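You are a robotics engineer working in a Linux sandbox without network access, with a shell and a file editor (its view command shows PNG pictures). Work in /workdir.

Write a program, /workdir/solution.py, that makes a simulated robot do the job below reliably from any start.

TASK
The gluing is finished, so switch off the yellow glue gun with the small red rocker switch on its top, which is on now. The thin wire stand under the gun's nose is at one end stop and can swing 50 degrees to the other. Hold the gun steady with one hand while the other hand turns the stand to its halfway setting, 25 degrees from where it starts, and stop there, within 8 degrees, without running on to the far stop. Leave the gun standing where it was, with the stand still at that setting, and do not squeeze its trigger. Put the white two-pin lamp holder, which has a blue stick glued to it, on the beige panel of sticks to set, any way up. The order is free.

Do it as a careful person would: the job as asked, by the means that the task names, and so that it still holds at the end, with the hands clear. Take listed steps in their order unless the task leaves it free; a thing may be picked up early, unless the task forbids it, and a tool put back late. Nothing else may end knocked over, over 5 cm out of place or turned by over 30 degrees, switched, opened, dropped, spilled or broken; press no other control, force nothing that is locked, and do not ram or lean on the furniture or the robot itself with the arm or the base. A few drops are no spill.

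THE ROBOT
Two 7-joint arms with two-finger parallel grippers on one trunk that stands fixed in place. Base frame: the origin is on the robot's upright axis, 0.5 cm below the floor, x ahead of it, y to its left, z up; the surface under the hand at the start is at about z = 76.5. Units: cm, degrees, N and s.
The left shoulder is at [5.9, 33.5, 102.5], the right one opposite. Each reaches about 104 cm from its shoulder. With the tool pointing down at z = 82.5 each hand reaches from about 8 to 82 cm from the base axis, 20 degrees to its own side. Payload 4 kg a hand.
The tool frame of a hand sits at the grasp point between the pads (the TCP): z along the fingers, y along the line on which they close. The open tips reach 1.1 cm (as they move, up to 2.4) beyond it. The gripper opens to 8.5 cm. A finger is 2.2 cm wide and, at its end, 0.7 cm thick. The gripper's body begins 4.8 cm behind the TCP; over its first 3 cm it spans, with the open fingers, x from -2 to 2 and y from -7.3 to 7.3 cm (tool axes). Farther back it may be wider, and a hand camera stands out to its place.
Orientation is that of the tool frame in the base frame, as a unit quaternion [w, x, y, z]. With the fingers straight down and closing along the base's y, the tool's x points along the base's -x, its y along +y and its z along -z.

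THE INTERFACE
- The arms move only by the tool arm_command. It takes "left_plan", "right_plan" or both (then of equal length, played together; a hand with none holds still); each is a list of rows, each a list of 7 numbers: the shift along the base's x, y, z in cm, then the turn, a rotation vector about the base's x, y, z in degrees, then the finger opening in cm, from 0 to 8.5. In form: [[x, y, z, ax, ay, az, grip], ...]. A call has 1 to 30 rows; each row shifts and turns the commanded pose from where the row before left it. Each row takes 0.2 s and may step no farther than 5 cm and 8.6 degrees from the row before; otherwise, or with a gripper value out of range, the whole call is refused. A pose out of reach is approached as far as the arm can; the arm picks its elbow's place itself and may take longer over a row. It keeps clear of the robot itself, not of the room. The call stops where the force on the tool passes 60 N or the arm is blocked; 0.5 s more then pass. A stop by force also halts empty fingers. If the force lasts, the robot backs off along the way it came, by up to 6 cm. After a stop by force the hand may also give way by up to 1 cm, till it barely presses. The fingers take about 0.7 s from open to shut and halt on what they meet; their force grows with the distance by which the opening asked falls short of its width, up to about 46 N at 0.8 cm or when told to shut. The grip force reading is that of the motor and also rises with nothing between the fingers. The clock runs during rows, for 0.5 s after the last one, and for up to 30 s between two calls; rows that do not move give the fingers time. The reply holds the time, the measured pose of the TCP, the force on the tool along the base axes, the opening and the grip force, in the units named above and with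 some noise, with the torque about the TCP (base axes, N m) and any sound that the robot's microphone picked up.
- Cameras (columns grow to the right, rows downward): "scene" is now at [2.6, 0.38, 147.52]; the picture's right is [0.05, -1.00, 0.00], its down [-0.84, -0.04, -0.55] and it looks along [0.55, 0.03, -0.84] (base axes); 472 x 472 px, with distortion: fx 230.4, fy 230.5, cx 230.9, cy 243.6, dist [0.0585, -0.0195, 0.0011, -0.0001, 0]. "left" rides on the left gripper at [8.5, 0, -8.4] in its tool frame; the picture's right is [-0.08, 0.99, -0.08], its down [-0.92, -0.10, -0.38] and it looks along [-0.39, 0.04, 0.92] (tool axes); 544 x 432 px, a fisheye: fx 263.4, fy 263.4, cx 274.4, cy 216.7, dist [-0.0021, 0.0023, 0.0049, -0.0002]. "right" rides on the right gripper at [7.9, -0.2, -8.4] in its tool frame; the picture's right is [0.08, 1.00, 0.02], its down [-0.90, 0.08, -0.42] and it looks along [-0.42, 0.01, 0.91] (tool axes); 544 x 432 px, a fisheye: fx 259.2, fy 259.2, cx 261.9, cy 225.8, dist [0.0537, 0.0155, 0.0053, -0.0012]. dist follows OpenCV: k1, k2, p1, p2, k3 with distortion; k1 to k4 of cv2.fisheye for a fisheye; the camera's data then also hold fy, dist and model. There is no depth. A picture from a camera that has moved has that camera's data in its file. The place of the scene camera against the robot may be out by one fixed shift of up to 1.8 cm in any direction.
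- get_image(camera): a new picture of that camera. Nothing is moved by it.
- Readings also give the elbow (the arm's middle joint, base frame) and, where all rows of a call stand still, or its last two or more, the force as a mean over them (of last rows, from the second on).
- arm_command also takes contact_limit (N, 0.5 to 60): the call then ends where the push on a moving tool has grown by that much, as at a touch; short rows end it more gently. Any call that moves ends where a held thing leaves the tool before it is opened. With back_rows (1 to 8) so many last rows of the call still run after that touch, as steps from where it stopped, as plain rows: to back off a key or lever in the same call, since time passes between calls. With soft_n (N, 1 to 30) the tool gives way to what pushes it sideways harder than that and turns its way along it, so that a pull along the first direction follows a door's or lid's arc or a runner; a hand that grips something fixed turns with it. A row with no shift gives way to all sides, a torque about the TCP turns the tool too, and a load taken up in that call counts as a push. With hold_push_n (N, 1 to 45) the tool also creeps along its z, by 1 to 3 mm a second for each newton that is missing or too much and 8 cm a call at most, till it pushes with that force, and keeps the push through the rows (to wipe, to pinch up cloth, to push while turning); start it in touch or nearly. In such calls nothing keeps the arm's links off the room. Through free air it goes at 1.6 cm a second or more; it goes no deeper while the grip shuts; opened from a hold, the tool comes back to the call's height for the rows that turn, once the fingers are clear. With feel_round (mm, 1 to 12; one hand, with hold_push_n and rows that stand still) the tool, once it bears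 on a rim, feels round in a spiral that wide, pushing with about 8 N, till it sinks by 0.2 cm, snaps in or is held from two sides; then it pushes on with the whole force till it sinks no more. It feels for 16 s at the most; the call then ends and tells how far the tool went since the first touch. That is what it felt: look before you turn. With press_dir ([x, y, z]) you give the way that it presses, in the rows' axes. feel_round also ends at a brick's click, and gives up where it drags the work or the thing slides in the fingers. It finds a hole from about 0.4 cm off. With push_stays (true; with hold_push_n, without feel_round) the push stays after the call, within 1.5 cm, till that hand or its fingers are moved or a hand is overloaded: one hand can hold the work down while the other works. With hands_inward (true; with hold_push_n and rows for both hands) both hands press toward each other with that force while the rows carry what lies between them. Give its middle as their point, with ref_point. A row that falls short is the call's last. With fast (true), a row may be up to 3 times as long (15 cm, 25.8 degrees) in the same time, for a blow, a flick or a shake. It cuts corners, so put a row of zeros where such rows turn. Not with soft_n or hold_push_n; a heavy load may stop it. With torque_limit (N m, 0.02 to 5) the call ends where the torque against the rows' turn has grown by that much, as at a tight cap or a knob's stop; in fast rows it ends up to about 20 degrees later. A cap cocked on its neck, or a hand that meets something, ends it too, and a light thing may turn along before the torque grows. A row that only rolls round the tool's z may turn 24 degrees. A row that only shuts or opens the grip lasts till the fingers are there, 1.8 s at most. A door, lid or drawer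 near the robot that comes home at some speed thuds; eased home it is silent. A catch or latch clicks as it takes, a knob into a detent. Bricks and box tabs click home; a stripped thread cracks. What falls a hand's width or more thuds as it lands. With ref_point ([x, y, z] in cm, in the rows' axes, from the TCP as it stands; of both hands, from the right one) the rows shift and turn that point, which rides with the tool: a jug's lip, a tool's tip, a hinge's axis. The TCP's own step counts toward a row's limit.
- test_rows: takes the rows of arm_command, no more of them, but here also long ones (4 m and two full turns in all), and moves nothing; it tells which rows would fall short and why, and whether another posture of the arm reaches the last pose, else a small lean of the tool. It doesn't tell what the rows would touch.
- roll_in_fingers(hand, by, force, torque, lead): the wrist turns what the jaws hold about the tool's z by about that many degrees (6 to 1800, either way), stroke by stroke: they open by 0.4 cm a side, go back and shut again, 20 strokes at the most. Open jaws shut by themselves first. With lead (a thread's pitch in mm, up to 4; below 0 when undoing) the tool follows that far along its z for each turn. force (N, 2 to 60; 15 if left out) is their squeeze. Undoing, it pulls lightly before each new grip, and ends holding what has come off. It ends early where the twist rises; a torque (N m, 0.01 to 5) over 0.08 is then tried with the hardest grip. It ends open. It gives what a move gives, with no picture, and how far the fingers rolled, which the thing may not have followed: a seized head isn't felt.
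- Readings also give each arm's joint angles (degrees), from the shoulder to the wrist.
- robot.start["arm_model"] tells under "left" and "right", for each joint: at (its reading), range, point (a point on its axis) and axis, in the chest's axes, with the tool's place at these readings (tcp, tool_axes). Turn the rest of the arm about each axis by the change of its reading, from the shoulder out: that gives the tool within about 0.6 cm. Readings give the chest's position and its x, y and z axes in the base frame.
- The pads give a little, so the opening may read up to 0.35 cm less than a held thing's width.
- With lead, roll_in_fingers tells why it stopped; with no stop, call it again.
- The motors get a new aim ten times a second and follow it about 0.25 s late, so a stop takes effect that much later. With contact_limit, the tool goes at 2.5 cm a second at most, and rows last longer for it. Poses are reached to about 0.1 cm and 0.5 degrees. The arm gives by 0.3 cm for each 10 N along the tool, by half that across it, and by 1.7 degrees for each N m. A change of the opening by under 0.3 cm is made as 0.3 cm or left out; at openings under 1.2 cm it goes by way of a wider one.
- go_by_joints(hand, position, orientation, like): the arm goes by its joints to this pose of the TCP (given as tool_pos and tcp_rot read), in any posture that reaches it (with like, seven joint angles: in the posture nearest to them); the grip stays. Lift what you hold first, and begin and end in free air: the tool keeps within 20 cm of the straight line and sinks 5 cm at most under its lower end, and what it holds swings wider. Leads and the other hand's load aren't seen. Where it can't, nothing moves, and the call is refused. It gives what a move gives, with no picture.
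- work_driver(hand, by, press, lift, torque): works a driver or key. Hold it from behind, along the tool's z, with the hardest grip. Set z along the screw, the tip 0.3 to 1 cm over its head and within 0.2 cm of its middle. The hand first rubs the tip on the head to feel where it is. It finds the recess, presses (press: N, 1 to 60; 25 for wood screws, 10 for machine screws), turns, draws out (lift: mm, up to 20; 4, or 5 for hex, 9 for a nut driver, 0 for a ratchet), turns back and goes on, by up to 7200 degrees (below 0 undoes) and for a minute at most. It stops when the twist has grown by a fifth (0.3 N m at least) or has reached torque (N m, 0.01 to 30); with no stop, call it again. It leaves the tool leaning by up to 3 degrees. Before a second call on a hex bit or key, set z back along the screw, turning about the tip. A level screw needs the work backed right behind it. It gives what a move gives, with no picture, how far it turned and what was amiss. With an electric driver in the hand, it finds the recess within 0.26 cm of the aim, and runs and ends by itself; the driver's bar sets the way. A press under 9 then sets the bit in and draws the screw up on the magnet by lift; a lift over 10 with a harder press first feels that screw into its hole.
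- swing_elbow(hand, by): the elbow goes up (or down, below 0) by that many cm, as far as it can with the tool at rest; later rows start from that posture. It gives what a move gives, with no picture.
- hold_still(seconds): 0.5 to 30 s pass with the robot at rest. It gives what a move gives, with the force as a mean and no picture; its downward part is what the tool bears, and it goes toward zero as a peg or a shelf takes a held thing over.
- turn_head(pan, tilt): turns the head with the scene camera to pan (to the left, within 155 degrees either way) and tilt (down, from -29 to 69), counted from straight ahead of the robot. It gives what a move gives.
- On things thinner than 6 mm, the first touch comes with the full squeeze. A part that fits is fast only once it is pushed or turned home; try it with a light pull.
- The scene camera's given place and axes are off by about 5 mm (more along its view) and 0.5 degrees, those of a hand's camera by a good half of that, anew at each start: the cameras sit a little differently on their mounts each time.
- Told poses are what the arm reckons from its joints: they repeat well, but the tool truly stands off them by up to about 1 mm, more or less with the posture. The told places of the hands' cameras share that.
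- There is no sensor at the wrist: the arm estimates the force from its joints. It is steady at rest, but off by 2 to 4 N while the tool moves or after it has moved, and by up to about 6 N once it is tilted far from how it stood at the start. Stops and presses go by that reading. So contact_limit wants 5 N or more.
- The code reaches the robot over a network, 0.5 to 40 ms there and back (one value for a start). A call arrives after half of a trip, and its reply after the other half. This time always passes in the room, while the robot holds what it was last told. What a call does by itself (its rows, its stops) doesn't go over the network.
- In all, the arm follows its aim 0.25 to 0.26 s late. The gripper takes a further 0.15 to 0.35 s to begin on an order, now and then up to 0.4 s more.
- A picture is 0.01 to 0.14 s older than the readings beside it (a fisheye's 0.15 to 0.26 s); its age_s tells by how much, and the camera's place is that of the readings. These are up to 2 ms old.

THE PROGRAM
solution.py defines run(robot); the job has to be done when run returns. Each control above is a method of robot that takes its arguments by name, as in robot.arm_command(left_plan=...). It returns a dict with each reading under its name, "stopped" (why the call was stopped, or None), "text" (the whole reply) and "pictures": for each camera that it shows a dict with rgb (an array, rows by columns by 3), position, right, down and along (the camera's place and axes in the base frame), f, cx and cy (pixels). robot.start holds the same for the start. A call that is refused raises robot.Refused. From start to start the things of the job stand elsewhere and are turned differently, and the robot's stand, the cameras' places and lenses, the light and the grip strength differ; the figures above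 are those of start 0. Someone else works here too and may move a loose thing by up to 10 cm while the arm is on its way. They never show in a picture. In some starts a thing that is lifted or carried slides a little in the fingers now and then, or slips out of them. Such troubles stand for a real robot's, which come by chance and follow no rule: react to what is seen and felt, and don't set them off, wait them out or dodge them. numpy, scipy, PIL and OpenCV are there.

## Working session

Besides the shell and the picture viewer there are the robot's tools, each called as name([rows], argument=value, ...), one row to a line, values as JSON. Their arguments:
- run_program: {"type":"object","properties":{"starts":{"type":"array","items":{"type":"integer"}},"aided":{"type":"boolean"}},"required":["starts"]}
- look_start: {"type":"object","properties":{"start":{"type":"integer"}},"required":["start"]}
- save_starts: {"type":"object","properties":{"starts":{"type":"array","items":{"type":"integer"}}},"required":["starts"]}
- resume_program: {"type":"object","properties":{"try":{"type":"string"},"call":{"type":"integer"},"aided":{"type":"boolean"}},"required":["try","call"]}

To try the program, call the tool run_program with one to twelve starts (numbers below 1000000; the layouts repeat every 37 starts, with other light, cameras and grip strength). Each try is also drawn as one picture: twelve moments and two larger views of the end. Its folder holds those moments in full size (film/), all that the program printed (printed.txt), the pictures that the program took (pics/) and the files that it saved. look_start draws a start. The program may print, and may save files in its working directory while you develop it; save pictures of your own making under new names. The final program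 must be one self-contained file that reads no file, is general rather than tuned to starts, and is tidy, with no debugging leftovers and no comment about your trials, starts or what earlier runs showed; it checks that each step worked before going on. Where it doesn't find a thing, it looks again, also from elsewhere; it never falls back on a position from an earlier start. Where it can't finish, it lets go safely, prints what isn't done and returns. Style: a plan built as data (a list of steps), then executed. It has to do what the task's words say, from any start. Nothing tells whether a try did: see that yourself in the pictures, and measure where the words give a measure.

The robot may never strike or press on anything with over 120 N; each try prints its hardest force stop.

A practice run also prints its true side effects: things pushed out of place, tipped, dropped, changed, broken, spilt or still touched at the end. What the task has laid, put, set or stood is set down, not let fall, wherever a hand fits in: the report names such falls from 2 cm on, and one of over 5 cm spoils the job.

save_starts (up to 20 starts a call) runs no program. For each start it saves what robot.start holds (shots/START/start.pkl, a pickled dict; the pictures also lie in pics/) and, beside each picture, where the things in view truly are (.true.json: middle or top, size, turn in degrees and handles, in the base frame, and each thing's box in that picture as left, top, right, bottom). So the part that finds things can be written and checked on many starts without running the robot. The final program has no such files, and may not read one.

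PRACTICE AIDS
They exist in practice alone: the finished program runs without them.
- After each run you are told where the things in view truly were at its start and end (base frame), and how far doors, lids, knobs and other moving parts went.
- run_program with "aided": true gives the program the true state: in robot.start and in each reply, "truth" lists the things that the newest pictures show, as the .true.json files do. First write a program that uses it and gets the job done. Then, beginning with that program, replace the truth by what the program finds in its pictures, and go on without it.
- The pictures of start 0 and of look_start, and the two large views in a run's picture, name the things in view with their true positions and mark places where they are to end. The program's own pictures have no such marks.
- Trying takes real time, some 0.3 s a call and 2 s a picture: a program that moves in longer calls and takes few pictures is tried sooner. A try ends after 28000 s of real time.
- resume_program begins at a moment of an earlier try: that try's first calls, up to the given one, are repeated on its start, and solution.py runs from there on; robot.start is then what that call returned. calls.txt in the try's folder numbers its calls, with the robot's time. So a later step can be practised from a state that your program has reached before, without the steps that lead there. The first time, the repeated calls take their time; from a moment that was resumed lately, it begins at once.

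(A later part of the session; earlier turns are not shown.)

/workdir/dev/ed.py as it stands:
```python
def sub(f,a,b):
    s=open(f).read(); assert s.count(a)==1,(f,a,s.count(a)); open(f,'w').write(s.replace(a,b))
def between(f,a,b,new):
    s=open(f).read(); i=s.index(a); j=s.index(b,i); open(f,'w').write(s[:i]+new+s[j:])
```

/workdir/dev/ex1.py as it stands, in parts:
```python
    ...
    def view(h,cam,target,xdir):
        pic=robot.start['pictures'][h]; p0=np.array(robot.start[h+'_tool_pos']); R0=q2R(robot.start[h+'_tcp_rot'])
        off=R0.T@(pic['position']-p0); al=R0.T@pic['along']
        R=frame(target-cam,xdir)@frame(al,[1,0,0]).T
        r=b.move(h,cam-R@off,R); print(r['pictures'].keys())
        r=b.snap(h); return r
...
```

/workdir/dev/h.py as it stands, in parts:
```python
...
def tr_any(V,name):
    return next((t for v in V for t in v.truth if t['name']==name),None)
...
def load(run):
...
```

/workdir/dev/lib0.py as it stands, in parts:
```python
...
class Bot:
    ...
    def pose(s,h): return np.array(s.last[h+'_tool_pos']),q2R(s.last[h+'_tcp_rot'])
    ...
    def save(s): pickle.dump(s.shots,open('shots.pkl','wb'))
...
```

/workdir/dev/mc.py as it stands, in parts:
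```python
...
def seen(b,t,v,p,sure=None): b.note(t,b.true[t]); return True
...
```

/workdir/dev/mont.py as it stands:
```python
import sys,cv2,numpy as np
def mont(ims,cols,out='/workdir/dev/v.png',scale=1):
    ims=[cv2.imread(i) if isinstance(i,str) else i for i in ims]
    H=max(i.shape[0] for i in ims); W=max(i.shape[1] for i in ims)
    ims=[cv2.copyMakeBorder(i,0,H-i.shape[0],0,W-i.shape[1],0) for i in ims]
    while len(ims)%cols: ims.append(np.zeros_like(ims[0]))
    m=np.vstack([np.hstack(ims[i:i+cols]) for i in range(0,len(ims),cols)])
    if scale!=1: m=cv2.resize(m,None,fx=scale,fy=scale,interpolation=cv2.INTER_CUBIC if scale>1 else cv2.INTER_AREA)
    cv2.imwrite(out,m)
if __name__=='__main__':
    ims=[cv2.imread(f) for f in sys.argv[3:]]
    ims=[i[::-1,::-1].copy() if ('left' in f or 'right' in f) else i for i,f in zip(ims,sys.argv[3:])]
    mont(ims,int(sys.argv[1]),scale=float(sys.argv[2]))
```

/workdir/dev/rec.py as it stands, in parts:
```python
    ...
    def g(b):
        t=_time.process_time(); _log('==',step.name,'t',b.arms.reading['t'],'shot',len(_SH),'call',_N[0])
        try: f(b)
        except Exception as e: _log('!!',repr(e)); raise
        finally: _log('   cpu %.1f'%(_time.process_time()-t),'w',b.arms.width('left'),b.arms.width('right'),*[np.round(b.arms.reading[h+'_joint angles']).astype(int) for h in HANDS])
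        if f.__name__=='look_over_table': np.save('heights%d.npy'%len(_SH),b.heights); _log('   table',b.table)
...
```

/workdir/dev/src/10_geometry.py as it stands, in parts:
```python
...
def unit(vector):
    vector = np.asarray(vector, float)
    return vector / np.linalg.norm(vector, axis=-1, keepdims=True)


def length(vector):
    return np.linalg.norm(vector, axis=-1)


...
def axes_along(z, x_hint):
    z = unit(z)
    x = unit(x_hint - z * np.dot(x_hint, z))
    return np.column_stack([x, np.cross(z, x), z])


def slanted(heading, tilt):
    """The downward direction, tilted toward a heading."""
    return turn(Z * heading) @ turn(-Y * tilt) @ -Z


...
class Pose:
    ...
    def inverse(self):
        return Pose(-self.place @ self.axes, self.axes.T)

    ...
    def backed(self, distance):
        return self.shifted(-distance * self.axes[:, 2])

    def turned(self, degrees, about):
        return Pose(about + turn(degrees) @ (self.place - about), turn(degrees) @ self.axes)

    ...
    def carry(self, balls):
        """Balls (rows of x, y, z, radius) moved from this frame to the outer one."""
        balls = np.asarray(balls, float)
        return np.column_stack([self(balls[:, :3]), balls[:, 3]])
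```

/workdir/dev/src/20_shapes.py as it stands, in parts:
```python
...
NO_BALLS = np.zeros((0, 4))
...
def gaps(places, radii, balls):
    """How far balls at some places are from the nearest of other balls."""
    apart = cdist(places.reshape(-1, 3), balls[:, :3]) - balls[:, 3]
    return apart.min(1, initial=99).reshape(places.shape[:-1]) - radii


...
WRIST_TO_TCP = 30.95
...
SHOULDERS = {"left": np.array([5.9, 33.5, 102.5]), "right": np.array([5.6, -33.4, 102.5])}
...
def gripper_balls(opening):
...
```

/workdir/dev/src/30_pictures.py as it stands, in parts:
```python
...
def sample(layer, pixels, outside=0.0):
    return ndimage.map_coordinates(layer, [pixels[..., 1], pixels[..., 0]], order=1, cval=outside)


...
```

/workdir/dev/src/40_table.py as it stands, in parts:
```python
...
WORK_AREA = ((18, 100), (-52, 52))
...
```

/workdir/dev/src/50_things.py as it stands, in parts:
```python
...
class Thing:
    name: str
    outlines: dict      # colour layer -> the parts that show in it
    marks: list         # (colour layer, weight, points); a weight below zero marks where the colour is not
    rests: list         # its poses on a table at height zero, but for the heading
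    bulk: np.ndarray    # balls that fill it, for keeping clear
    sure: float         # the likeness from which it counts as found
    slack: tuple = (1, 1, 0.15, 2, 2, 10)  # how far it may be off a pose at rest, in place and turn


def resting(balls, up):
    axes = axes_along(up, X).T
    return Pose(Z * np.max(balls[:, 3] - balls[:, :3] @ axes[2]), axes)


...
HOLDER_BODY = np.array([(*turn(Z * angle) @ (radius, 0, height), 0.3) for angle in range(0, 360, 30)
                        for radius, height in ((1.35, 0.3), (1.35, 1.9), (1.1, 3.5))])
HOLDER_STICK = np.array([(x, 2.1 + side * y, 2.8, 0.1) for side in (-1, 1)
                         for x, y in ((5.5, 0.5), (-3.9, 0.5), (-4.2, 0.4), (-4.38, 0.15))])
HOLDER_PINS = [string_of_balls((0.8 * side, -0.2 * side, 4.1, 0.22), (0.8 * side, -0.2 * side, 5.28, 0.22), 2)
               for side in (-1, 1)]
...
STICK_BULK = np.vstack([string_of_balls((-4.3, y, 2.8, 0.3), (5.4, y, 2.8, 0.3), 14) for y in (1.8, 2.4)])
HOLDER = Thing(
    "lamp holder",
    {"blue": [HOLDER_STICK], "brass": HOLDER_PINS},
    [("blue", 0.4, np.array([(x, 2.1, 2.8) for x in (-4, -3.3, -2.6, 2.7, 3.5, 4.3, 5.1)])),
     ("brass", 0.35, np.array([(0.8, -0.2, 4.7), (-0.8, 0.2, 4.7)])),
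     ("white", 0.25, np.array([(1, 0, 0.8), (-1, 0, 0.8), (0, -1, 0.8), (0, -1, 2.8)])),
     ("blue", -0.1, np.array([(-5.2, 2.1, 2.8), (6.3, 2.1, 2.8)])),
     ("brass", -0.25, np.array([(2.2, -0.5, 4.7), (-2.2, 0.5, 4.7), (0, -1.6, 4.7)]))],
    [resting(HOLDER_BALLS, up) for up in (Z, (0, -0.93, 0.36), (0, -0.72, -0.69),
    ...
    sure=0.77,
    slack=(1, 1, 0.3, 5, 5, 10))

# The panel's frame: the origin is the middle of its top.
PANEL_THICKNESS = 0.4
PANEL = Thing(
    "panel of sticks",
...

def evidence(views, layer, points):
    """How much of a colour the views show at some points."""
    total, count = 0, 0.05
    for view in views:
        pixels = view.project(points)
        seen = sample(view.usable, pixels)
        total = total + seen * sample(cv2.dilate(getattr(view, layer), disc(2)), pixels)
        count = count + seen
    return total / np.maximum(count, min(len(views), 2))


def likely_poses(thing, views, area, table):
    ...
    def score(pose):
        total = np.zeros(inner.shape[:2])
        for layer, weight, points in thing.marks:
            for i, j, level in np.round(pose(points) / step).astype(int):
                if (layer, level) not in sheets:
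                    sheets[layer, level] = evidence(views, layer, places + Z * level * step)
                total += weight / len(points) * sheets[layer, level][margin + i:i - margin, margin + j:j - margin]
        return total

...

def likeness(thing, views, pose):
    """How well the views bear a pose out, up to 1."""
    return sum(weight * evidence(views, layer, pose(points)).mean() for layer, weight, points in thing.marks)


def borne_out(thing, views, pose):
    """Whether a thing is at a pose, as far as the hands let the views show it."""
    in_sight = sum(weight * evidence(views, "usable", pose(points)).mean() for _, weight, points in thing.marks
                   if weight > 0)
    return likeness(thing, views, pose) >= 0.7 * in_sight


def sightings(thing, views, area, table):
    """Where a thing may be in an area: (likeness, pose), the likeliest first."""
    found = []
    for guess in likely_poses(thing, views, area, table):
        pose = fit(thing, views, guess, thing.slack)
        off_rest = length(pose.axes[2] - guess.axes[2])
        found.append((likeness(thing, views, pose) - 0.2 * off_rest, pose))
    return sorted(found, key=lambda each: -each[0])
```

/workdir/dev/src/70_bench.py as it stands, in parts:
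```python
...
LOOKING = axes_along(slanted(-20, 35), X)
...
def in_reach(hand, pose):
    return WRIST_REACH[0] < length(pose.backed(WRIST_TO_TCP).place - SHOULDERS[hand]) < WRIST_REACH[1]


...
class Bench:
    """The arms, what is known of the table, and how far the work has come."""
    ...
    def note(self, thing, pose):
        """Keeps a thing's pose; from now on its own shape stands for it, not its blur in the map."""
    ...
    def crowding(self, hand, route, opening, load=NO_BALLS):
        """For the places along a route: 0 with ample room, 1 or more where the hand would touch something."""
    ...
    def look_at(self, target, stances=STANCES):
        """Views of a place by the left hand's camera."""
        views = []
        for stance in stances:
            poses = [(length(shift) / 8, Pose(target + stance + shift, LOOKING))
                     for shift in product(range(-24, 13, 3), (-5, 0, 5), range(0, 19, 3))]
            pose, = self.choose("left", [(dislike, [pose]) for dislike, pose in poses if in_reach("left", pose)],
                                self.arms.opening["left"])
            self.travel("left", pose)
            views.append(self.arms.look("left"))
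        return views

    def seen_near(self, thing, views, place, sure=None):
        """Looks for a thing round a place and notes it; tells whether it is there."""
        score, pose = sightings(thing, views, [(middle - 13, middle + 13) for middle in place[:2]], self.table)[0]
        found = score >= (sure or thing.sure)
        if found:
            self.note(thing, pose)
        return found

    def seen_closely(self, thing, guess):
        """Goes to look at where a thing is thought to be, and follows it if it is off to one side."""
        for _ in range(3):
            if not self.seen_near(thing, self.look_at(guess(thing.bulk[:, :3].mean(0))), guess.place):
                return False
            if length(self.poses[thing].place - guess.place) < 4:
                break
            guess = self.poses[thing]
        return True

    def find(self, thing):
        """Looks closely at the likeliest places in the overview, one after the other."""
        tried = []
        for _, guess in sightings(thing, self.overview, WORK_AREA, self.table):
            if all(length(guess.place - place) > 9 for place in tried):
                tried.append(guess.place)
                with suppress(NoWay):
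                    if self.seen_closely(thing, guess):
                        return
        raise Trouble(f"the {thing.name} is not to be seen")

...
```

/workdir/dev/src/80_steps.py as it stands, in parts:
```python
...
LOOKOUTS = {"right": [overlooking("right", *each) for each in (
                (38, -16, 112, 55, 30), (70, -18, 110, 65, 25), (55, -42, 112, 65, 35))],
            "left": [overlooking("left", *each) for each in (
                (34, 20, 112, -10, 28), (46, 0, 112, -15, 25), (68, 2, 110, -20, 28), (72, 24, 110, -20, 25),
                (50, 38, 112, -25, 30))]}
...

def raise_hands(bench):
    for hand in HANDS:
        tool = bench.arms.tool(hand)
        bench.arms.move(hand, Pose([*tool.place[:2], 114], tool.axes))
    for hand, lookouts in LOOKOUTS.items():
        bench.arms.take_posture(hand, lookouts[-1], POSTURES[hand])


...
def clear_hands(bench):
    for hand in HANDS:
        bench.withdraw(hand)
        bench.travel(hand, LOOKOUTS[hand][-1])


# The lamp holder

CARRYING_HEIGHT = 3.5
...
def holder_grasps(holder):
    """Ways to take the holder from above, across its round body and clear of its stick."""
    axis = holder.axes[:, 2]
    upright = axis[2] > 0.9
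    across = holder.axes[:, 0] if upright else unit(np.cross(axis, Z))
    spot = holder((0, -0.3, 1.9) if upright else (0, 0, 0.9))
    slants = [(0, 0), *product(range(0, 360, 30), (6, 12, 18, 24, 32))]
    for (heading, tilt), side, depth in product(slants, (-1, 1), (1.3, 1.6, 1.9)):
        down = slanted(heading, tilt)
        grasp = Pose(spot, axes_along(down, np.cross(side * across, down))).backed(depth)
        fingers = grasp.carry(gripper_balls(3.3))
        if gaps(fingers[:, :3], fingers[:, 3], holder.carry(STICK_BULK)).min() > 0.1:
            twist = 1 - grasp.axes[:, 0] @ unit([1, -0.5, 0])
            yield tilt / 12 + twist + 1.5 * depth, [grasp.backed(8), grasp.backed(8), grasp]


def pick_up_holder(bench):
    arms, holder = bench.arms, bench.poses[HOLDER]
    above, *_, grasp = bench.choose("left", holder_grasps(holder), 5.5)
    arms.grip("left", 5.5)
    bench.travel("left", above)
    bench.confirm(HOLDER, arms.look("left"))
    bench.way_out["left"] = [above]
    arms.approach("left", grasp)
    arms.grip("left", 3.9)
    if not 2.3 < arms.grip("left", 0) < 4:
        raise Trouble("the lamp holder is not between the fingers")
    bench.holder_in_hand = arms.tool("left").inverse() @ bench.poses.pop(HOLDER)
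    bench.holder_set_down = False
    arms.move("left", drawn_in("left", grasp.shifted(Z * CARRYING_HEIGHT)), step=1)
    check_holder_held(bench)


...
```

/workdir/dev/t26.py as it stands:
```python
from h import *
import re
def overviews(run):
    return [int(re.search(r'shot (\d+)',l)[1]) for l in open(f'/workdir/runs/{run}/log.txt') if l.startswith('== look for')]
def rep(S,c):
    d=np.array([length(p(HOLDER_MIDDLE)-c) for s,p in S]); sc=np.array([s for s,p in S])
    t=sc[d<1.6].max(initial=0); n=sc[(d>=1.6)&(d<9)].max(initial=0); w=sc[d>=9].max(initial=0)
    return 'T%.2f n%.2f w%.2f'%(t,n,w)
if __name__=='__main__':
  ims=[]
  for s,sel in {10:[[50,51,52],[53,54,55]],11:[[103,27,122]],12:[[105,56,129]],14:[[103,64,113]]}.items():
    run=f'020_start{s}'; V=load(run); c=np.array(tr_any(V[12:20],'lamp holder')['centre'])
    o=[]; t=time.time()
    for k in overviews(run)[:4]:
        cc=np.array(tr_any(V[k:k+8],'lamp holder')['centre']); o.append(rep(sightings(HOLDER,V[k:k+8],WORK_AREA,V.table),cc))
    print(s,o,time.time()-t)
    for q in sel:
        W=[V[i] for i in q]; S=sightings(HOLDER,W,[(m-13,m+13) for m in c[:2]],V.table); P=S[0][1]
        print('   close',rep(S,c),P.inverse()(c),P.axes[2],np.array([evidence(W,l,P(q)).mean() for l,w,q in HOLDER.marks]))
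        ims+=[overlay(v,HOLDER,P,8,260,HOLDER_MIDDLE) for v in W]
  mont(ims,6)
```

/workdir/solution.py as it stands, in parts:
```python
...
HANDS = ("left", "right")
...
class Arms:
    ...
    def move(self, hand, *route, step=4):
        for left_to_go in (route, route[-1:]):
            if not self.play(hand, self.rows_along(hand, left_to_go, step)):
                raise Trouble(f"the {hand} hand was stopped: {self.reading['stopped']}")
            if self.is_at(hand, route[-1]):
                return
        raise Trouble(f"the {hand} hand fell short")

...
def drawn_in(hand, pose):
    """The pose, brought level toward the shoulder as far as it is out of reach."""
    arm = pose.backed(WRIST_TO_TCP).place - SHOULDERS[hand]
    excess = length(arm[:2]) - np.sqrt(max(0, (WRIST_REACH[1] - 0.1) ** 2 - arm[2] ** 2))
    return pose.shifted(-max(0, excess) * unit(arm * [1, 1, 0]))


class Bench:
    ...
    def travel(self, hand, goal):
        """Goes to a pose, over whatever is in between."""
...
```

View /workdir/dev/v.png

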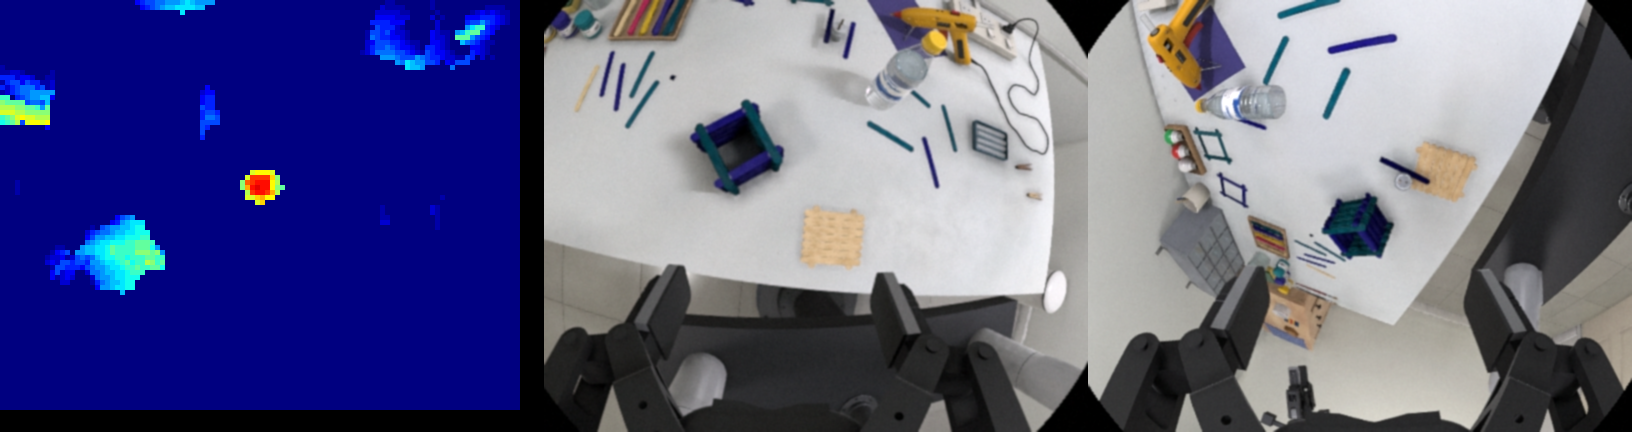

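```bash
cd /workdir/dev && cat > t33.py <<'E'
from h import *
rows=[]
for d in sorted(glob.glob('/workdir/runs/019_*')+glob.glob('/workdir/runs/02[01]*')):
    S=pickle.load(open(d+'/shots.pkl','rb')); prev=None
    for i,r in enumerate(S):
        if 'left' not in r['pictures']: continue
        j=np.array(r['reading']['left_joint angles']); w=Pose(*r['pose']).backed(WRIST_TO_TCP).place-SHOULDERS['left']
        rows.append([*w,*j]); bad=abs(j[0])>100 or j[1]<0
        if bad and not prev: print(d[-12:],i,w.round(),j.round())
        prev=bad
M=np.array(rows); np.save('joints.npy',M)
im=np.full((500,700,3),255,np.uint8)
for m in M:
    c=(0,0,255) if abs(m[3])>100 else (0,160,255) if m[4]<0 else (0,200,0) if m[4]<10 else (200,100,0)
    cv2.circle(im,(int(length(m[:2])*10),int(500-m[2]*10)),3,c,-1)
for k in range(0,700,100): cv2.line(im,(k,0),(k,500),(200,200,200)); cv2.line(im,(0,k),(700,k),(200,200,200))
mont([im],1)
m=pickle.load(open('/workdir/shots/0/start.pkl','rb'))['arm_model']['left']; print(m)
E
python t33.py | cut -c1-1200
```

```text
s/019_start0 3 [ 14. -11.  37.] [ 18. -20. -11. 114.   6.  59. -33.]
s/019_start0 14 [-3. -6. 27.] [  81.  -36.  -11.  138.   28.   68. -103.]
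s/019_start0 16 [  5. -17.  22.] [  57.  -11.  -13.  138.   42.   37. -105.]
s/019_start0 48 [13. -8. 37.] [ 20. -23.  -5. 116.   6.  60. -29.]
s/019_start1 3 [ 14. -11.  37.] [ 18. -20. -11. 114.   6.  59. -32.]
s/019_start1 14 [  4. -34.  19.] [128.  23.  61. 120.  17.  28. -91.]
s/019_start1 20 [ 14. -11.  37.] [ 19. -20. -11. 114.   6.  59. -33.]
s/019_start3 3 [ 14. -11.  37.] [ 18. -20. -11. 114.   6.  59. -33.]
s/019_start3 14 [  7. -32.  18.] [131.  24.  70. 124.   6.  23. -77.]
s/019_start3 20 [ 14. -11.  37.] [ 18. -20. -11. 114.   6.  59. -33.]
s/019_start4 3 [ 14. -11.  37.] [ 18. -20. -11. 114.   6.  59. -32.]
s/019_start4 15 [13. -8. 37.] [ 20. -23.  -6. 116.   6.  60. -29.]
s/019_start4 27 [ 12. -13.  37.] [ 20. -21. -16. 114.   7.  61. -39.]
s/019_start4 31 [28.  9. 36.] [ -2.  -3.  17. 103. -23.  59.  24.]
s/019_start4 38 [  7. -19.  22.] [ 100.   -7.   28.  136.   52.   39. -115.]
s/019_start4 44 [ 14. -11.  37.] [ 18. -20. -11. 114.   6.  59. -33.]
s/019_start5 3 [ 14. -11.  37.] [ 18. -20. -11. 114.   6.  59. -32.]
s/019_start5 14 [  4. -20.  21.] [ 131.  -10.   46.  137.   56.   48. -127.]
s/019_start6 3 [ 14. -11.  37.] [ 18. -20. -11. 114.   6.  59. -33.]
s/019_start6 14 [  7. -28.  17.] [130.  21.  70. 130.  15.  18. -83.]
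s/019_start6 20 [ 14. -11.  37.] [ 19. -20. -11. 114.   6.  59. -33.]
s/019_start8 3 [ 14. -11.  37.] [ 18. -20. -11. 114.   6.  59. -33.]
s/019_start8 14 [-1.  2. 29.] [ 19. -52.   6. 137.   1.  61. -18.]
s/019_start9 3 [ 14. -11.  37.] [ 18. -20. -11. 114.   6.  59. -33.]
s/019_start9 14 [ -2. -21.  19.] [ 100.   -0.    5.  138.   51.   46. -137.]
s/019_start9 20 [ 14. -11.  37.] [ 18. -20. -11. 114.   6.  59. -33.]
/020_start10 3 [ 14. -11.  37.] [ 18. -20. -11. 114.   6.  59. -33.]
/020_start10 15 [13. -8. 37.] [ 21. -23.  -5. 116.   6.  60. -29.]
/020_start10 26 [ 2. -7. 27.] [-115.   35. -175.  138.   32.   53.  -78.]
/020_start10 28 [ 13. -17.  19.] [ -88.   -0. -134.  137.   53.   18.  -96.]
/020_start10 30 [ 12. -18.  18.] [ -88.   -4. -137.  138.   59.   17. -108.]
/020_start10 42 [28.  9. 36.] [  3.  -3.  21. 103. -22.  59.  23.]
/020_start10 49 [16.  1. 24.] [-124.   21. -134.  137.   18.   25.  -25.]
/020_start10 55 [ 45. -27.  18.] [-138.  -38. -156.   83.  -23.   28.  -14.]
/020_start10 69 [ 8.  0. 27.] [ 58. -39.  21. 139.  32.  48. -56.]
/020_start10 90 [16.  1. 24.] [-125.   21. -134.  136.   17.   25.  -23.]
/020_start10 95 [ 14. -16.  19.] [ -95.   -0. -138.  137.   53.   16.  -96.]
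/020_start10 106 [27. 11. 36.] [  2.  -3.  23. 103. -23.  60.  27.]
/020_start10 116 [16.  4. 24.] [ 43. -23.  40. 137.   7.  27.  -9.]
/020_start10 133 [ 8. -6. 27.] [ 79. -34.  19. 138.  42.  53. -84.]
/020_start10 145 [ 14. -11.  37.] [ 18. -20. -11. 114.   6.  59. -33.]
/020_start11 3 [ 14. -11.  37.] [ 18. -20. -11. 114.   6.  59. -33.]
/020_start11 15 [13. -8. 37.] [ 20. -23.  -5. 116.   6.  60. -28.]
/020_start11 23 [ 6. 14. 24.] [-68. -15.  -0. 138. -40.  63.  84.]
/020_start11 32 [15. 11. 21.] [-59.  -6. -19. 137. -52.  42.  74.]
/020_start11 45 [28.  9. 36.] [ -6.  -3.  13. 103. -23.  59.  24.]
/020_start11 49 [-4. -6. 27.] [-13. -58. -13. 138. -26.  68.   2.]
/020_start11 64 [ 17. -13.  37.] [ 18. -15. -12. 112.   8.  57. -35.]
/020_start11 72 [ 5. 15. 24.] [-64. -15.   5. 136. -38.  64.  84.]
/020_start11 87 [14. -8. 37.] [ 22. -21.  -3. 116.   6.  59. -28.]
/020_start11 95 [ 5. 14. 24.] [-70. -16.   0. 137. -39.  65.  86.]
/020_start11 101 [-4. -6. 27.] [-87. -61.  11. 138. -25. 113.  79.]
/020_start11 114 [27. 10. 36.] [ -5.  -3.  16. 103. -24.  60.  27.]
/020_start11 118 [-4. -6. 27.] [ -3. -56. -15. 138. -21.  63. -10.]
/020_start11 138 [-4. -6. 27.] [-24. -60. -10. 138. -30.  74.  14.]
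/020_start12 3 [ 14. -11.  37.] [ 18. -20. -11. 114.   6.  59. -33.]
/020_start12 15 [13. -8. 37.] [ 20. -23.  -5. 116.   6.  60. -29.]
/020_start12 32 [17. 10. 21.] [-62.  -4. -27. 135. -52.  38.  70.]
/020_start12 42 [28.  9. 36.] [ -0.  -3.  18. 103. -22.  59.  23.]
/020_start12 55 [ 5.  6. 27.] [-50. -32.   0. 137. -36.  65.  58.]
/020_start12 64 [ 16. -12.  37.] [ 18. -15. -12. 112.   8.  57. -35.]
/020_start12 78 [17.  3. 24.] [-67. -18. -38. 134. -53.  47.  57.]
/020_start12 104 [18. 11. 21.] [-109.   33. -106.  134.   34.   27.  -21.]
/020_start12 113 [ 11. -12.  37.] [ 22. -23. -13. 116.   7.  61. -37.]
/020_start12 117 [27. 10. 36.] [  2.  -3.  23. 104. -23.  60.  26.]
/020_start12 127 [16.  9. 21.] [-122.   22. -110.  136.    1.   22.   12.]
/020_start12 136 [ 15. -14.  37.] [ 12. -16. -19. 112.   6.  58. -35.]
/020_start12 147 [17.  3. 24.] [-118.   25. -126.  134.   25.   28.  -28.]
/020_start12 156 [ 14. -11.  37.] [ 18. -20. -11. 114.   6.  59. -32.]
/020_start14 3 [ 14. -11.  37.] [ 18. -20. -11. 114.   6.  59. -32.]
/020_start14 15 [13. -8. 37.] [ 20. -23.  -6. 116.   6.  60. -29.]
/020_start14 23 [ 8. 18. 21.] [-73.  -4.  -6. 136. -44.  56.  92.]
/020_start14 30 [19. -7. 21.] [-133.    5. -147.  136.   -5.   14.  -13.]
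/020_start14 39 [28.  9. 36.] [  2.  -3.  20. 103. -22.  59.  23.]
/020_start14 46 [ 8. 12. 24.] [107.  18. 176. 138. -41.  65.  85.]
/020_start14 55 [ 16. -12.  37.] [ 19. -15. -12. 112.   8.  57. -35.]
/020_start14 63 [13.  7. 24.] [ 58. -39.  46. 139.  36.  38. -38.]
/020_start14 66 [ 8. 17. 21.] [ 38. -41.  64. 139.  19.  36.  11.]
/020_start14 78 [14. -8. 37.] [ 22. -21.  -3. 116.   7.  59. -28.]
/020_start14 89 [ 8. 12. 24.] [106.  18. 175. 138. -41.  65.  84.]
/020_start14 95 [ 11. -12.  37.] [ 23. -23. -12. 116.   8.  61. -38.]
/020_start14 99 [27. 10. 36.] [  2.  -3.  23. 104. -23.  60.  26.]
/020_start14 110 [19. -7. 21.] [-128.    5. -142.  136.   -4.   13.  -14.]
/020_start14 126 [13.  7. 24.] [ 54. -36.  46. 139.  31.  35. -31.]
/020_start14 138 [ 14. -11.  37.] [ 20. -20. -10. 114.   7.  59. -34.]
/021_start10 3 [ 14. -11.  37.] [ 18. -20. -11. 114.   6.  59. -33.]
/021_start10 15 [13. -8. 37.] [ 20. -23.  -5. 116.   6.  60. -29.]
/021_start10 20 [ 13. -16.  20.] [-41. -12. -76. 136.  -7.  13. -36.]
/021_start10 42 [28.  9. 36.] [ -0.  -3.  18. 103. -22.  59.  23.]
/021_start10 46 [ 13. -16.  20.] [ 123.  -11.   66.  139.   66.   31. -113.]
/021_start10 69 [ 14. -15.  20.] [-37.  -9. -73. 137.  10.  12. -52.]
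/021_start10 86 [ 13. -16.  20.] [-40. -13. -76. 136.  -7.  13. -36.]
/021_start10 104 [ 11. -11.  37.] [ 22. -23. -12. 116.   7.  61. -38.]
/021_start10 108 [27. 11. 36.] [  3.  -3.  24. 104. -23.  60.  26.]
/021_start10 132 [ 14. -15.  20.] [-36.  -8. -73. 136.  14.  13. -56.]
/021_start11 3 [ 14. -11.  37.] [ 18. -20. -11. 114.   6.  59. -32.]
/021_start11 15 [13. -8. 37.] [ 20. -23.  -5. 116.   6.  60. -29.]
/021_start11 20 [ 0. -8. 27.] [-26. -53. -19. 137. -35.  65.  13.]
/021_start12 3 [ 14. -11.  37.] [ 18. -20. -11. 114.   6.  59. -33.]
/021_start12 15 [13. -8. 37.] [ 20. -23.  -5. 116.   6.  60. -28.]
/021_start12 20 [ 2. -7. 27.] [-26. -49. -19. 137. -35.  62.  15.]
/021_start12 30 [28.  9. 36.] [  3.  -3.  21. 103. -22.  59.  23.]
/021_start12 42 [ 2. -7. 27.] [-15. -46. -19. 138. -29.  55.   3.]
/021_start12 53 [ 2. -7. 27.] [-25. -49. -18. 138. -34.  61.  14.]
/021_start12 63 [27. 11. 36.] [  3.  -3.  24. 104. -23.  60.  26.]
/021_start12 75 [ 2. -7. 27.] [-15. -46. -19. 137. -28.  55.   2.]
/021_start14 3 [ 14. -11.  37.] [ 18. -20. -11. 114.   6.  59. -33.]
/021_start14 15 [13. -8. 37.] [ 20. -23.  -6. 116.   6.  60. -29.]
/021_start14 20 [ -2. -22.  18.] [-20. -45. -70. 137. -41.  34. -30.]
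/021_start15 3 [ 14. -11.  37.] [ 18. -20. -11. 114.   6.  59. -33.]
/021_start15 15 [13. -8. 37.] [ 20. -23.  -5. 116.   6.  60. -29.]
/021_start15 20 [ 10. -18.  20.] [-35. -21. -73. 136. -24.  18. -26.]
/021_start17 3 [ 14. -11.  37.] [ 18. -20. -11. 114.   6.  59. -32.]
/021_start17 15 [13. -8. 37.] [ 20. -23.  -5. 116.   6.  60. -29.]
/021_start17 20 [  9. -11.  25.] [-19. -30. -37. 136. -31.  36.  -4.]
/021_start17 30 [28.  9. 36.] [  2.  -3.  20. 103. -23.  59.  24.]
/021_start17 60 [  9. -11.  25.] [-13. -28. -34. 137. -25.  33. -10.]
/021_start17 84 [14. -8. 37.] [ 22. -21.  -3. 115.   7.  59. -29.]
/021_start17 92 [  9. -11.  25.] [ -8. -26. -33. 137. -19.  31. -18.]
/021_start17 123 [27. 10. 36.] [  2.  -3.  23. 104. -23.  60.  26.]
/021_start17 133 [ 16. -29.  16.] [101.  23.  52. 124.  10.  12. -70.]
/021_start17 145 [13. 11. 23.] [-104.  -18.  -45.  136.  -55.   63.   85.]
/021_start17 156 [  9. -11.  25.] [-13. -27. -35. 137. -24.  33. -11.]
{'at': [-15.07, 26.5, -45.98, 81.44, 19.0, 79.92, 148.8], 'range': [[-175.0, 175.0], [-126.0, 126.0], [-175.0, 175.0], [2.0, 145.0], [-175.0, 175.0], [-117.0, 117.0], [-175.0, 175.0]], 'point': [[6.0, 33.0, -12.84], [5.86, 33.52, 0.0], [14.76, 36.58, 18.83], [23.54, 38.48, 37.86], [40.83, 27.33, 34.45], [49.75, 21.92, 32.61], [49.76, 21.88, 15.87]], 'axis': [[0.0, 0.0, -1.0], [-0.26, 0.9656, 0.0], [0.4309, 0.116, 0.8949], [0.4407, 0.8383, -0.3209], [0.8428, -0.5095, -0.1734], [0.5173, 0.8558, -0.0003], [0.0013, -0.0012, -1.0]], 'slides': [False, False, False, False, False, False, False], 'tcp': [49.78, 21.86, 1.66], 'tool_axes': [[-1.0, -0.0009, -0.0013], [-0.0009, 1.0, -0.0012], [0.0013, -0.0012, -1.0]]}
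```

View /workdir/dev/v.png

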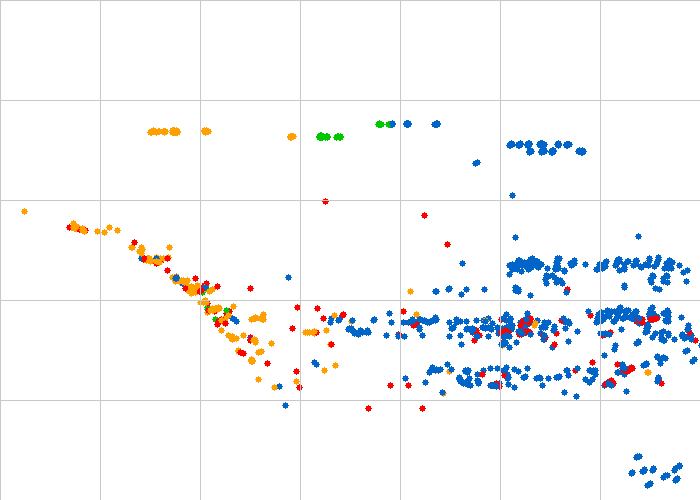

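```bash
cd /workdir/dev && python - <<'E'
from ed import *
f='src/70_bench.py'
sub(f,'''        """Views of a place by the left hand's camera."""
        views = []
''','''        """Views of a place by the left hand's camera; from higher up near the shoulder, where the arm is cramped."""
        steeper = np.interp(length((target - SHOULDERS["left"])[:2]), (48, 66), (35, 0))
        views = []
''')
sub(f,'Pose(target + stance + shift, LOOKING))','Pose(target + stance + shift, LOOKING).turned(Y * steeper, target))')
sub(f,'if all(length(guess.place - place) > 9 for place in tried):','if len(tried) < 3 and all(length(guess.place - place) > 9 for place in tried):')
f='src/50_things.py'
sub(f,'''in place and turn
''','''in place and turn
    upturned_marks: list = None             # the marks that are left to see while it rests on its top

    def marks_at(self, pose):
        return self.upturned_marks if self.upturned_marks and pose.axes[2, 2] < -0.45 else self.marks
''')
sub(f,'''        for layer, weight, points in thing.marks:
''','''        for layer, weight, points in thing.marks_at(pose):
''')
sub(f,'for layer, weight, points in thing.marks)\n','for layer, weight, points in thing.marks_at(pose))\n')
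sub(f,'''.mean() for _, weight, points in thing.marks
                   if weight > 0)''','''.mean()
                   for _, weight, points in thing.marks_at(pose) if weight > 0)''')
between(f,'HOLDER = Thing(','     ("brass", -0.25','''

def along_stick(*distances):
    return np.array([(x, 2.1, 2.8) for x in distances])


STICK_ENDS, PAST_STICK = along_stick(-4, -3.3, -2.6, 2.7, 3.5, 4.3, 5.1), along_stick(-5.2, 6.3)
HOLDER = Thing(
    "lamp holder",
    {"blue": [HOLDER_STICK], "brass": HOLDER_PINS},
    [("blue", 0.4, STICK_ENDS),
     ("brass", 0.35, np.array([(0.8, -0.2, 4.7), (-0.8, 0.2, 4.7)])),
     ("white", 0.25, np.array([(1, 0, 0.8), (-1, 0, 0.8), (0, -1, 0.8), (0, -1, 2.8)])),
     ("blue", -0.1, PAST_STICK),
''')
sub(f,'''slack=(1, 1, 0.3, 5, 5, 10))''','''slack=(1, 1, 0.3, 5, 5, 10),
    upturned_marks=[("blue", 0.7, STICK_ENDS), ("white", 0.25, HOLDER_BODY[::4, :3]),
                    ("blue", -0.6, along_stick(-0.4, 0.4)), ("blue", -0.3, PAST_STICK)])''')
E
cat mc.py | head -60
cat > t34.py <<'E'
from t26 import *
for run,n in (('021_start17',4),('021_start12',2),('021_start10',2),('021_start15',2),('019_start4',1),('019_start0',1),('019_start8',1)):
    V=load(run); o=[]
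    for k in overviews(run)[:n]:
        cc=np.array(tr_any(V[k:k+8],'lamp holder')['centre'])
        for W,A in((V[k:k+8],WORK_AREA),(V[k+8:k+11],[(m-13,m+13) for m in cc[:2]])):
            S=sightings(HOLDER,W,A,V.table); o.append(rep(S,cc)+' u%.2f'%max([s for s,p in S if p.axes[2,2]<-.45],default=0))
    print(run,o,flush=True)
E
timeout 560 python t34.py
```

```text
"""planning Monte-Carlo with a fake robot: python mc.py first last [moved]"""
import h
from h import *
L=pickle.load(open('layouts.pkl','rb'))
class Fake(Arms):
    def __init__(s,_): s.p={k:LOOKOUTS[k][-1] for k in HANDS}; s.opening=dict.fromkeys(HANDS,8.5); s.reading={'text':'click'}; s.w={'left':3.3,'right':2.93}; s.top=0
    def tool(s,k): return s.p[k]
    def width(s,k): return s.opening[k] or s.w[k]
    def move(s,k,*r,step=4): s.p[k]=r[-1]; s.top=max(s.top,*(p.place[2] for p in r))
    def touches(s,k,g,f,step=1): s.p[k]=g; return False
    def play(s,*a,**k): return True
    def reaches(s,k,r): return True
    def look(s,k): return None
    def take_posture(s,k,p,j): s.p[k]=p
h.Arms=Fake; h.fit=lambda t,v,g,*a:g; h.borne_out=lambda *a:True; h.rocker_glow=lambda *a:1
def rs(b,v): b.stand=b.true_stand
h.read_stand=rs; ps=h.push_stand
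def push(b,goal,way,give):
    b.true_stand={0:17,17:31,31:24}[b.true_stand]; return ps(b,goal,way,give)
h.push_stand=push
def seen(b,t,v,p,sure=None): b.note(t,b.true[t]); return True
Bench.seen_near=seen
def world(seed,moved):
    R=np.random.default_rng(seed); T=L[seed%40]; b=Bench(None); g=T['glue gun']; b.table=g['centre'][2]-3.85
    A=turn(Z*(g['yaw']+179.2)); G=Pose(g['centre']-A@[6.45,0,-.2],A); l=T['lamp holder']
    H=Pose([*l['centre'][:2],b.table],turn(Z*(l['yaw']-166))); P=Pose([*T['stick panel']['centre'][:2],b.table+.4])
    F=floor_plan(WORK_AREA,1,0)[...,:2]; M=np.zeros(F.shape[:2],int); s=T['stick lamp shade']
    M[(abs((F-s['centre'][:2])@turn(Z*s['yaw'])[:2,:2])<6.8).all(2)]=11; O=[np.array(s['centre'][:2])]
    for ht in(22,11):
        while 1:
            k=R.uniform((-35,-31,0),(15,-8,0)); c=G(k)[:2]
            if k[0]>-25 and k[1]>-15.7: continue
            if length(c-H.place[:2])>12.3 and length(c-P.place[:2])>19 and length(c-g['centre'][:2])>16.5 and min(length(c-o) for o in O)>14: break
        O.append(c); M[length(F-c)<4.3]=min(ht,17); M[length(F-c)<3]=ht
    while moved:
        d=turn(Z*R.uniform(0,360))@X*R.uniform(3,10); K=Pose(H.place+d,turn(Z*R.uniform(0,360) if moved>1 else Z*0)@H.axes)@HOLDER.rests[R.integers(5) if moved>1 else 0]
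        q=K.carry(HOLDER.bulk)
        if gaps(q[:,:3],q[:,3],G.carry(GUN.bulk)).min()>3 and min(length(q[:,:2]-o).min() for o in O)>7: H=K; break
    b.heights=M; b.distances=distance_to_obstacles(M); b.true={GUN:G,HOLDER:H,PANEL:P}; b.true_stand=0
    b.note(GUN,G); b.note(PANEL,P); return b,O
def find(b,t): b.look_at(b.true[t](t.bulk[:,:3].mean(0))); b.note(t,b.true[t])
Bench.find=find
ch=Bench.choose
def choose(s,hand,options,opening,load=NO_BALLS):
    who=sys._getframe(1).f_code.co_name
    try: r=ch(s,hand,options,opening,load)
    except Trouble: s.notes.append('NO '+who); raise
    c=s.crowding(hand,r,opening,load).max()
    if c>.3: s.notes.append('%s %.2f'%(who,c))
    return r
Bench.choose=choose
if __name__=='__main__':
  for seed in range(int(sys.argv[1]),int(sys.argv[2])):
    moved=int((sys.argv+[0])[3]); b,O=world(seed,moved); b.notes=[]; t0=time.time()
    for job in ([find_holder,pick_up_holder,carry_holder,set_down_holder,check_holder],[find_gun,hold_gun,switch_off,turn_stand,release_gun,check_gun])[:1 if moved else 2]:
        try:
            for f in job+[clear_hands]:
                b.arms.top=0
                if f is set_down_holder: b.true[HOLDER]=(b.arms.tool('left')@b.holder_in_hand).shifted(-3.1*Z)
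                if f is hold_gun: b.arms.w['left']=0
021_start17 ['T0.71 n0.61 w0.75 u0.75', 'T0.98 n0.67 w0.00 u0.76', 'T0.49 n0.52 w0.75 u0.75', 'T0.58 n0.61 w0.54 u0.58', 'T0.47 n0.48 w0.78 u0.78', 'T0.59 n0.64 w0.54 u0.64', 'T0.47 n0.52 w0.77 u0.77', 'T0.59 n0.62 w0.55 u0.62']
021_start12 ['T0.78 n0.61 w0.71 u0.71', 'T0.97 n0.75 w0.00 u0.75', 'T0.80 n0.50 w0.76 u0.76', 'T0.80 n0.57 w0.59 u0.59']
021_start10 ['T0.77 n0.59 w0.69 u0.69', 'T0.98 n0.73 w0.00 u0.68', 'T0.00 n0.56 w0.73 u0.73', 'T0.57 n0.59 w0.73 u0.73']
021_start15 ['T0.74 n0.59 w0.71 u0.71', 'T0.95 n0.62 w0.56 u0.56', 'T0.77 n0.00 w0.69 u0.69', 'T0.94 n0.69 w0.00 u0.88']
019_start4 ['T0.77 n0.62 w0.76 u0.76', 'T0.98 n0.76 w0.00 u0.76']
019_start0 ['T0.73 n0.63 w0.78 u0.78', 'T0.96 n0.70 w0.00 u0.79']
019_start8 ['T0.74 n0.63 w0.76 u0.76', 'T0.98 n0.69 w0.00 u0.69']
```

```bash
cd /workdir/dev && python - <<'E'
from ed import *
f='src/50_things.py'
between(f,'    upturned_marks: list','\n\ndef resting','''    core: tuple = (0, 0, 0, 0)              # a ball that hides the marks behind it
''')
s=open(f).read().replace('thing.marks_at(pose)','thing.marks'); open(f,'w').write(s)
between(f,'    upturned_marks=[','\n\n# The panel','    core=(0, 0, 2.3, 2))')
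between(f,'\n\ndef along_stick','HOLDER = Thing(','')
sub(f,'STICK_ENDS)','np.array([(x, 2.1, 2.8) for x in (-4, -3.3, -2.6, 2.7, 3.5, 4.3, 5.1)]))')
sub(f,'PAST_STICK)','np.array([(-5.2, 2.1, 2.8), (6.3, 2.1, 2.8)]))')
sub(f,'''def evidence(views, layer, points):
''','''def behind(ball, points, eye):
    """Which of some points a ball hides from an eye; it hides none that lie inside it."""
    to_ball, to_eye = ball[:3] - points, unit(eye - points)
    return (length(np.cross(to_ball, to_eye)) < ball[3]) & (np.sum(to_ball * to_eye, -1) > 0) & (length(to_ball) > ball[3])


def evidence(views, layer, points, screens=NO_BALLS):
''')
sub(f,'''        seen = sample(view.usable, pixels)
''','''        seen = sample(view.usable, pixels)
        for ball in screens:
            seen[behind(ball, points, view.place)] = 0
''')
between(f,'def likeness(','def sightings(','''def likeness(thing, views, pose):
    """How well the views bear a pose out, up to 1."""
    core = pose.carry([thing.core])
    return sum(weight * evidence(views, layer, pose(points), core).mean() for layer, weight, points in thing.marks)


def borne_out(thing, views, pose):
    """Whether a thing is at a pose, as far as the views can show it."""
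    core = pose.carry([thing.core])
    in_sight = sum(max(weight, 0) * evidence(views, "usable", pose(points), core).mean()
                   for _, weight, points in thing.marks)
    return likeness(thing, views, pose) >= 0.7 * in_sight


''')
E
sed -i "s/,('019_start4',1),('019_start0',1),('019_start8',1)/,('019_start0',1)/" t34.py; timeout 560 python t34.py
```

```text
021_start17 ['T0.71 n0.61 w0.61 u0.56', 'T0.98 n0.66 w0.00 u0.62', 'T0.87 n0.53 w0.65 u0.87', 'T0.58 n0.61 w0.54 u0.59', 'T0.72 n0.48 w0.61 u0.72', 'T0.66 n0.61 w0.54 u0.66', 'T0.76 n0.53 w0.65 u0.76', 'T0.65 n0.60 w0.55 u0.65']
021_start12 ['T0.78 n0.60 w0.59 u0.59', 'T0.97 n0.65 w0.00 u0.58', 'T0.80 n0.46 w0.60 u0.60', 'T0.80 n0.57 w0.55 u0.65']
021_start10 ['T0.77 n0.59 w0.60 u0.60', 'T0.98 n0.73 w0.00 u0.60', 'T0.00 n0.60 w0.60 u0.60', 'T0.57 n0.59 w0.53 u0.59']
021_start15 ['T0.74 n0.59 w0.64 u0.47', 'T0.95 n0.62 w0.00 u0.54', 'T0.81 n0.00 w0.64 u0.55', 'T0.93 n0.62 w0.00 u0.59']
019_start0 ['T0.73 n0.63 w0.68 u0.60', 'T0.96 n0.67 w0.00 u0.59']
```

```bash
cd /workdir/dev && cat > t35.py <<'E'
import h
from h import *
V=load('021_start12'); W=V[20:23]; c=np.array(tr_any(W,'lamp holder')['centre'])
P=sightings(HOLDER,W,[(m-13,m+13) for m in c[:2]],V.table)[0][1]; print(P.place,P.axes,P.inverse()(c),V.table)
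pickle.dump((P.place,P.axes),open('p12.pkl','wb'))
import mc
b=Bench(None); b.table=V.table; b.heights=np.load('/workdir/runs/021_start12/heights20.npy'); b.note(HOLDER,P)
G=list(holder_grasps(P)); print(len(G))
for d,r in sorted(G,key=lambda g:g[0])[:12]:
    z=r[-1].axes[:,2]; print('%.1f'%d,z,r[-1].axes[:,0],[in_reach('left',p) for p in r[1:]],b.crowding('left',r,5.5).max().round(2))
E
python t35.py
```

```text
[36.77 11.27 77.76] [[ 0.55  0.67 -0.5 ]
 [-0.6  -0.09 -0.79]
 [-0.58  0.73  0.36]] [-0.05  0.62  2.95] 76.88817909117053
26
5.3 [-0.   -0.41 -0.91] [ 0.5   0.79 -0.35] [np.True_, np.True_] 3.48
5.5 [-0.   -0.41 -0.91] [-0.5  -0.79  0.35] [np.True_, np.True_] 2.56
5.5 [-0.   -0.53 -0.85] [ 0.47  0.75 -0.47] [np.True_, np.True_] 4.91
5.5 [-0.46 -0.26 -0.85] [ 0.46  0.74 -0.48] [np.True_, np.True_] 4.19
5.5 [-0.26 -0.46 -0.85] [ 0.45  0.72 -0.53] [np.True_, np.True_] 5.35
5.7 [-0.26 -0.46 -0.85] [-0.45 -0.72  0.53] [np.True_, np.True_] 5.35
5.7 [-0.46 -0.26 -0.85] [-0.46 -0.74  0.48] [np.True_, np.True_] 4.19
5.7 [-0.   -0.53 -0.85] [-0.47 -0.75  0.47] [np.True_, np.True_] 4.91
5.8 [-0.   -0.41 -0.91] [ 0.5   0.79 -0.35] [np.True_, np.True_] 3.48
5.9 [-0.   -0.41 -0.91] [-0.5  -0.79  0.35] [np.True_, np.True_] 2.51
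6.0 [ 0.26 -0.46 -0.85] [ 0.51  0.81 -0.28] [np.False_, np.False_] 7.17
6.0 [-0.   -0.53 -0.85] [ 0.47  0.75 -0.47] [np.True_, np.True_] 4.38
```

```bash
cd /workdir/dev && python - <<'E'
from ed import *
f='src/80_steps.py'
between(f,'    spot = holder((0, -0.3, 1.9)','\n\ndef pick_up_holder','''    spots = [(0, (0, -0.3, 1.9))] if upright else [(0, (0, 0, 0.9)), (3, (0, 0, 4.1))]
    slants = [(0, 0), *product(range(0, 360, 30), (6, 12, 18, 24, 32))]
    for (dislike, spot), (heading, tilt), side, depth in product(spots, slants, (-1, 1), (1.3, 1.6, 1.9)):
        down = slanted(heading, tilt)
        grasp = Pose(holder(spot), axes_along(down, np.cross(side * across, down))).backed(depth)
        fingers = grasp.carry(gripper_balls(3.3))
        if gaps(fingers[:, :3], fingers[:, 3], holder.carry(STICK_BULK)).min() > 0.1:
            twist = 1 - grasp.axes[:, 0] @ unit([1, -0.5, 0])
            yield dislike + tilt / 12 + twist + 1.5 * depth, [grasp.backed(8), grasp.backed(8), grasp]
''')
f='src/70_bench.py'
sub(f,'''            if not self.seen_near(thing, self.look_at(guess(thing.bulk[:, :3].mean(0))), guess.place):
''','''            close = self.look_at(guess(thing.bulk[:, :3].mean(0)))
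            if not any(self.seen_near(thing, views, guess.place) for views in (close, close + self.overview)):
''')
sub('mc.py','R.integers(5)','R.integers(len(HOLDER.rests))')
E
sed -i 's/\[:12\]/[:400]/; s/    z=r/    if b.crowding("left",r,5.5).max()>1: continue\n    z=r/' t35.py; python t35.py | head -12; export OMP_NUM_THREADS=1 OPENBLAS_NUM_THREADS=1; (timeout 500 python mc.py 0 30 2 > a.txt & timeout 500 python mc.py 0 20 > b.txt; wait); cut -c1-160 a.txt b.txt | awk 'NF>3'
```

```text
[36.77 11.27 77.76] [[ 0.55  0.67 -0.5 ]
 [-0.6  -0.09 -0.79]
 [-0.58  0.73  0.36]] [-0.05  0.62  2.95] 76.88817909117053
68
7.8 [ 0.21  0.   -0.98] [0.53 0.84 0.11] [np.True_, np.True_] 0.68
7.8 [ 0.18  0.1  -0.98] [0.52 0.83 0.18] [np.True_, np.True_] 0.59
7.9 [ 0.18  0.1  -0.98] [-0.52 -0.83 -0.18] [np.True_, np.True_] 0.53
7.9 [ 0.21  0.   -0.98] [-0.53 -0.84 -0.11] [np.True_, np.True_] 0.55
8.0 [ 0.31  0.   -0.95] [-0.52 -0.84 -0.17] [np.True_, np.True_] 0.43
8.3 [ 0.31  0.   -0.95] [0.52 0.84 0.17] [np.True_, np.True_] 0.93
8.3 [ 0.27  0.15 -0.95] [0.51 0.81 0.28] [np.True_, np.True_] 0.81
8.4 [ 0.27  0.15 -0.95] [-0.51 -0.81 -0.28] [np.True_, np.True_] 0.41
0 ['pick_up_holder 0.37', 'travel 0.31'] H [31. 13.] G [83. -9.] [60.  0.] [81. 27.] 10s
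2 ['top 9'] H [37.  1.] G [83.  1.] [61. 25.] [65.  5.] 10s
14 ['top 18'] H [38.  2.] G [85. -4.] [61. -8.] [60.  9.] 11s
16 ['top 17'] H [38. 13.] G [83.  4.] [62. 13.] [66. -8.] 12s
17 ['top 10'] H [29.  7.] G [82. -2.] [54. -5.] [59. 18.] 8s
19 ['pick_up_holder 0.32'] H [33. -9.] G [82. -9.] [69. 29.] [63. -7.] 1s
20 ['top 8'] H [ 36. -10.] G [83. -6.] [66. 18.] [79. 25.] 1s
22 ['top 17'] H [ 43. -10.] G [83. -1.] [59. 18.] [63.  3.] 10s
26 ['top 11'] H [40.  1.] G [ 83. -11.] [62.  6.] [ 61. -19.] 10s
29 ['top 17'] H [ 40. -21.] G [84. -5.] [68. 30.] [59.  2.] 10s
2 ['top 10'] H [39. -0.] G [83.  1.] [61. 25.] [65.  5.] 8s
11 ['top 10'] H [27. 10.] G [80.  2.] [64. 33.] [58.  9.] 7s
14 ['top 17'] H [37.  0.] G [85. -4.] [61. -8.] [60.  9.] 11s
16 ['top 17'] H [39. 11.] G [83.  4.] [62. 13.] [66. -8.] 12s
17 ['top 17'] H [29.  7.] G [82. -2.] [54. -5.] [59. 18.] 11s
```

```bash
cd /workdir/dev && python - <<'E'
from ed import *
f='src/80_steps.py'
between(f,'def raise_hands(bench):','    for hand, lookouts in LOOKOUTS.items():\n        bench.arms.take_posture','''def rise(arms, hand):
    tool = arms.tool(hand)
    arms.move(hand, drawn_in(hand, Pose([*tool.place[:2], 114], tool.axes)))


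def raise_hands(bench):
    for hand in HANDS:
        rise(bench.arms, hand)
''')
sub(f,'''        bench.travel(hand, LOOKOUTS[hand][-1])
''','''        try:
            bench.travel(hand, LOOKOUTS[hand][-1])
        except NoWay:
            rise(bench.arms, hand)
''')
E
cat src/*.py rec.py > ../solution.py && python -c "
import ast;ast.parse(open('../solution.py').read())"
```

```text
(no output)
```

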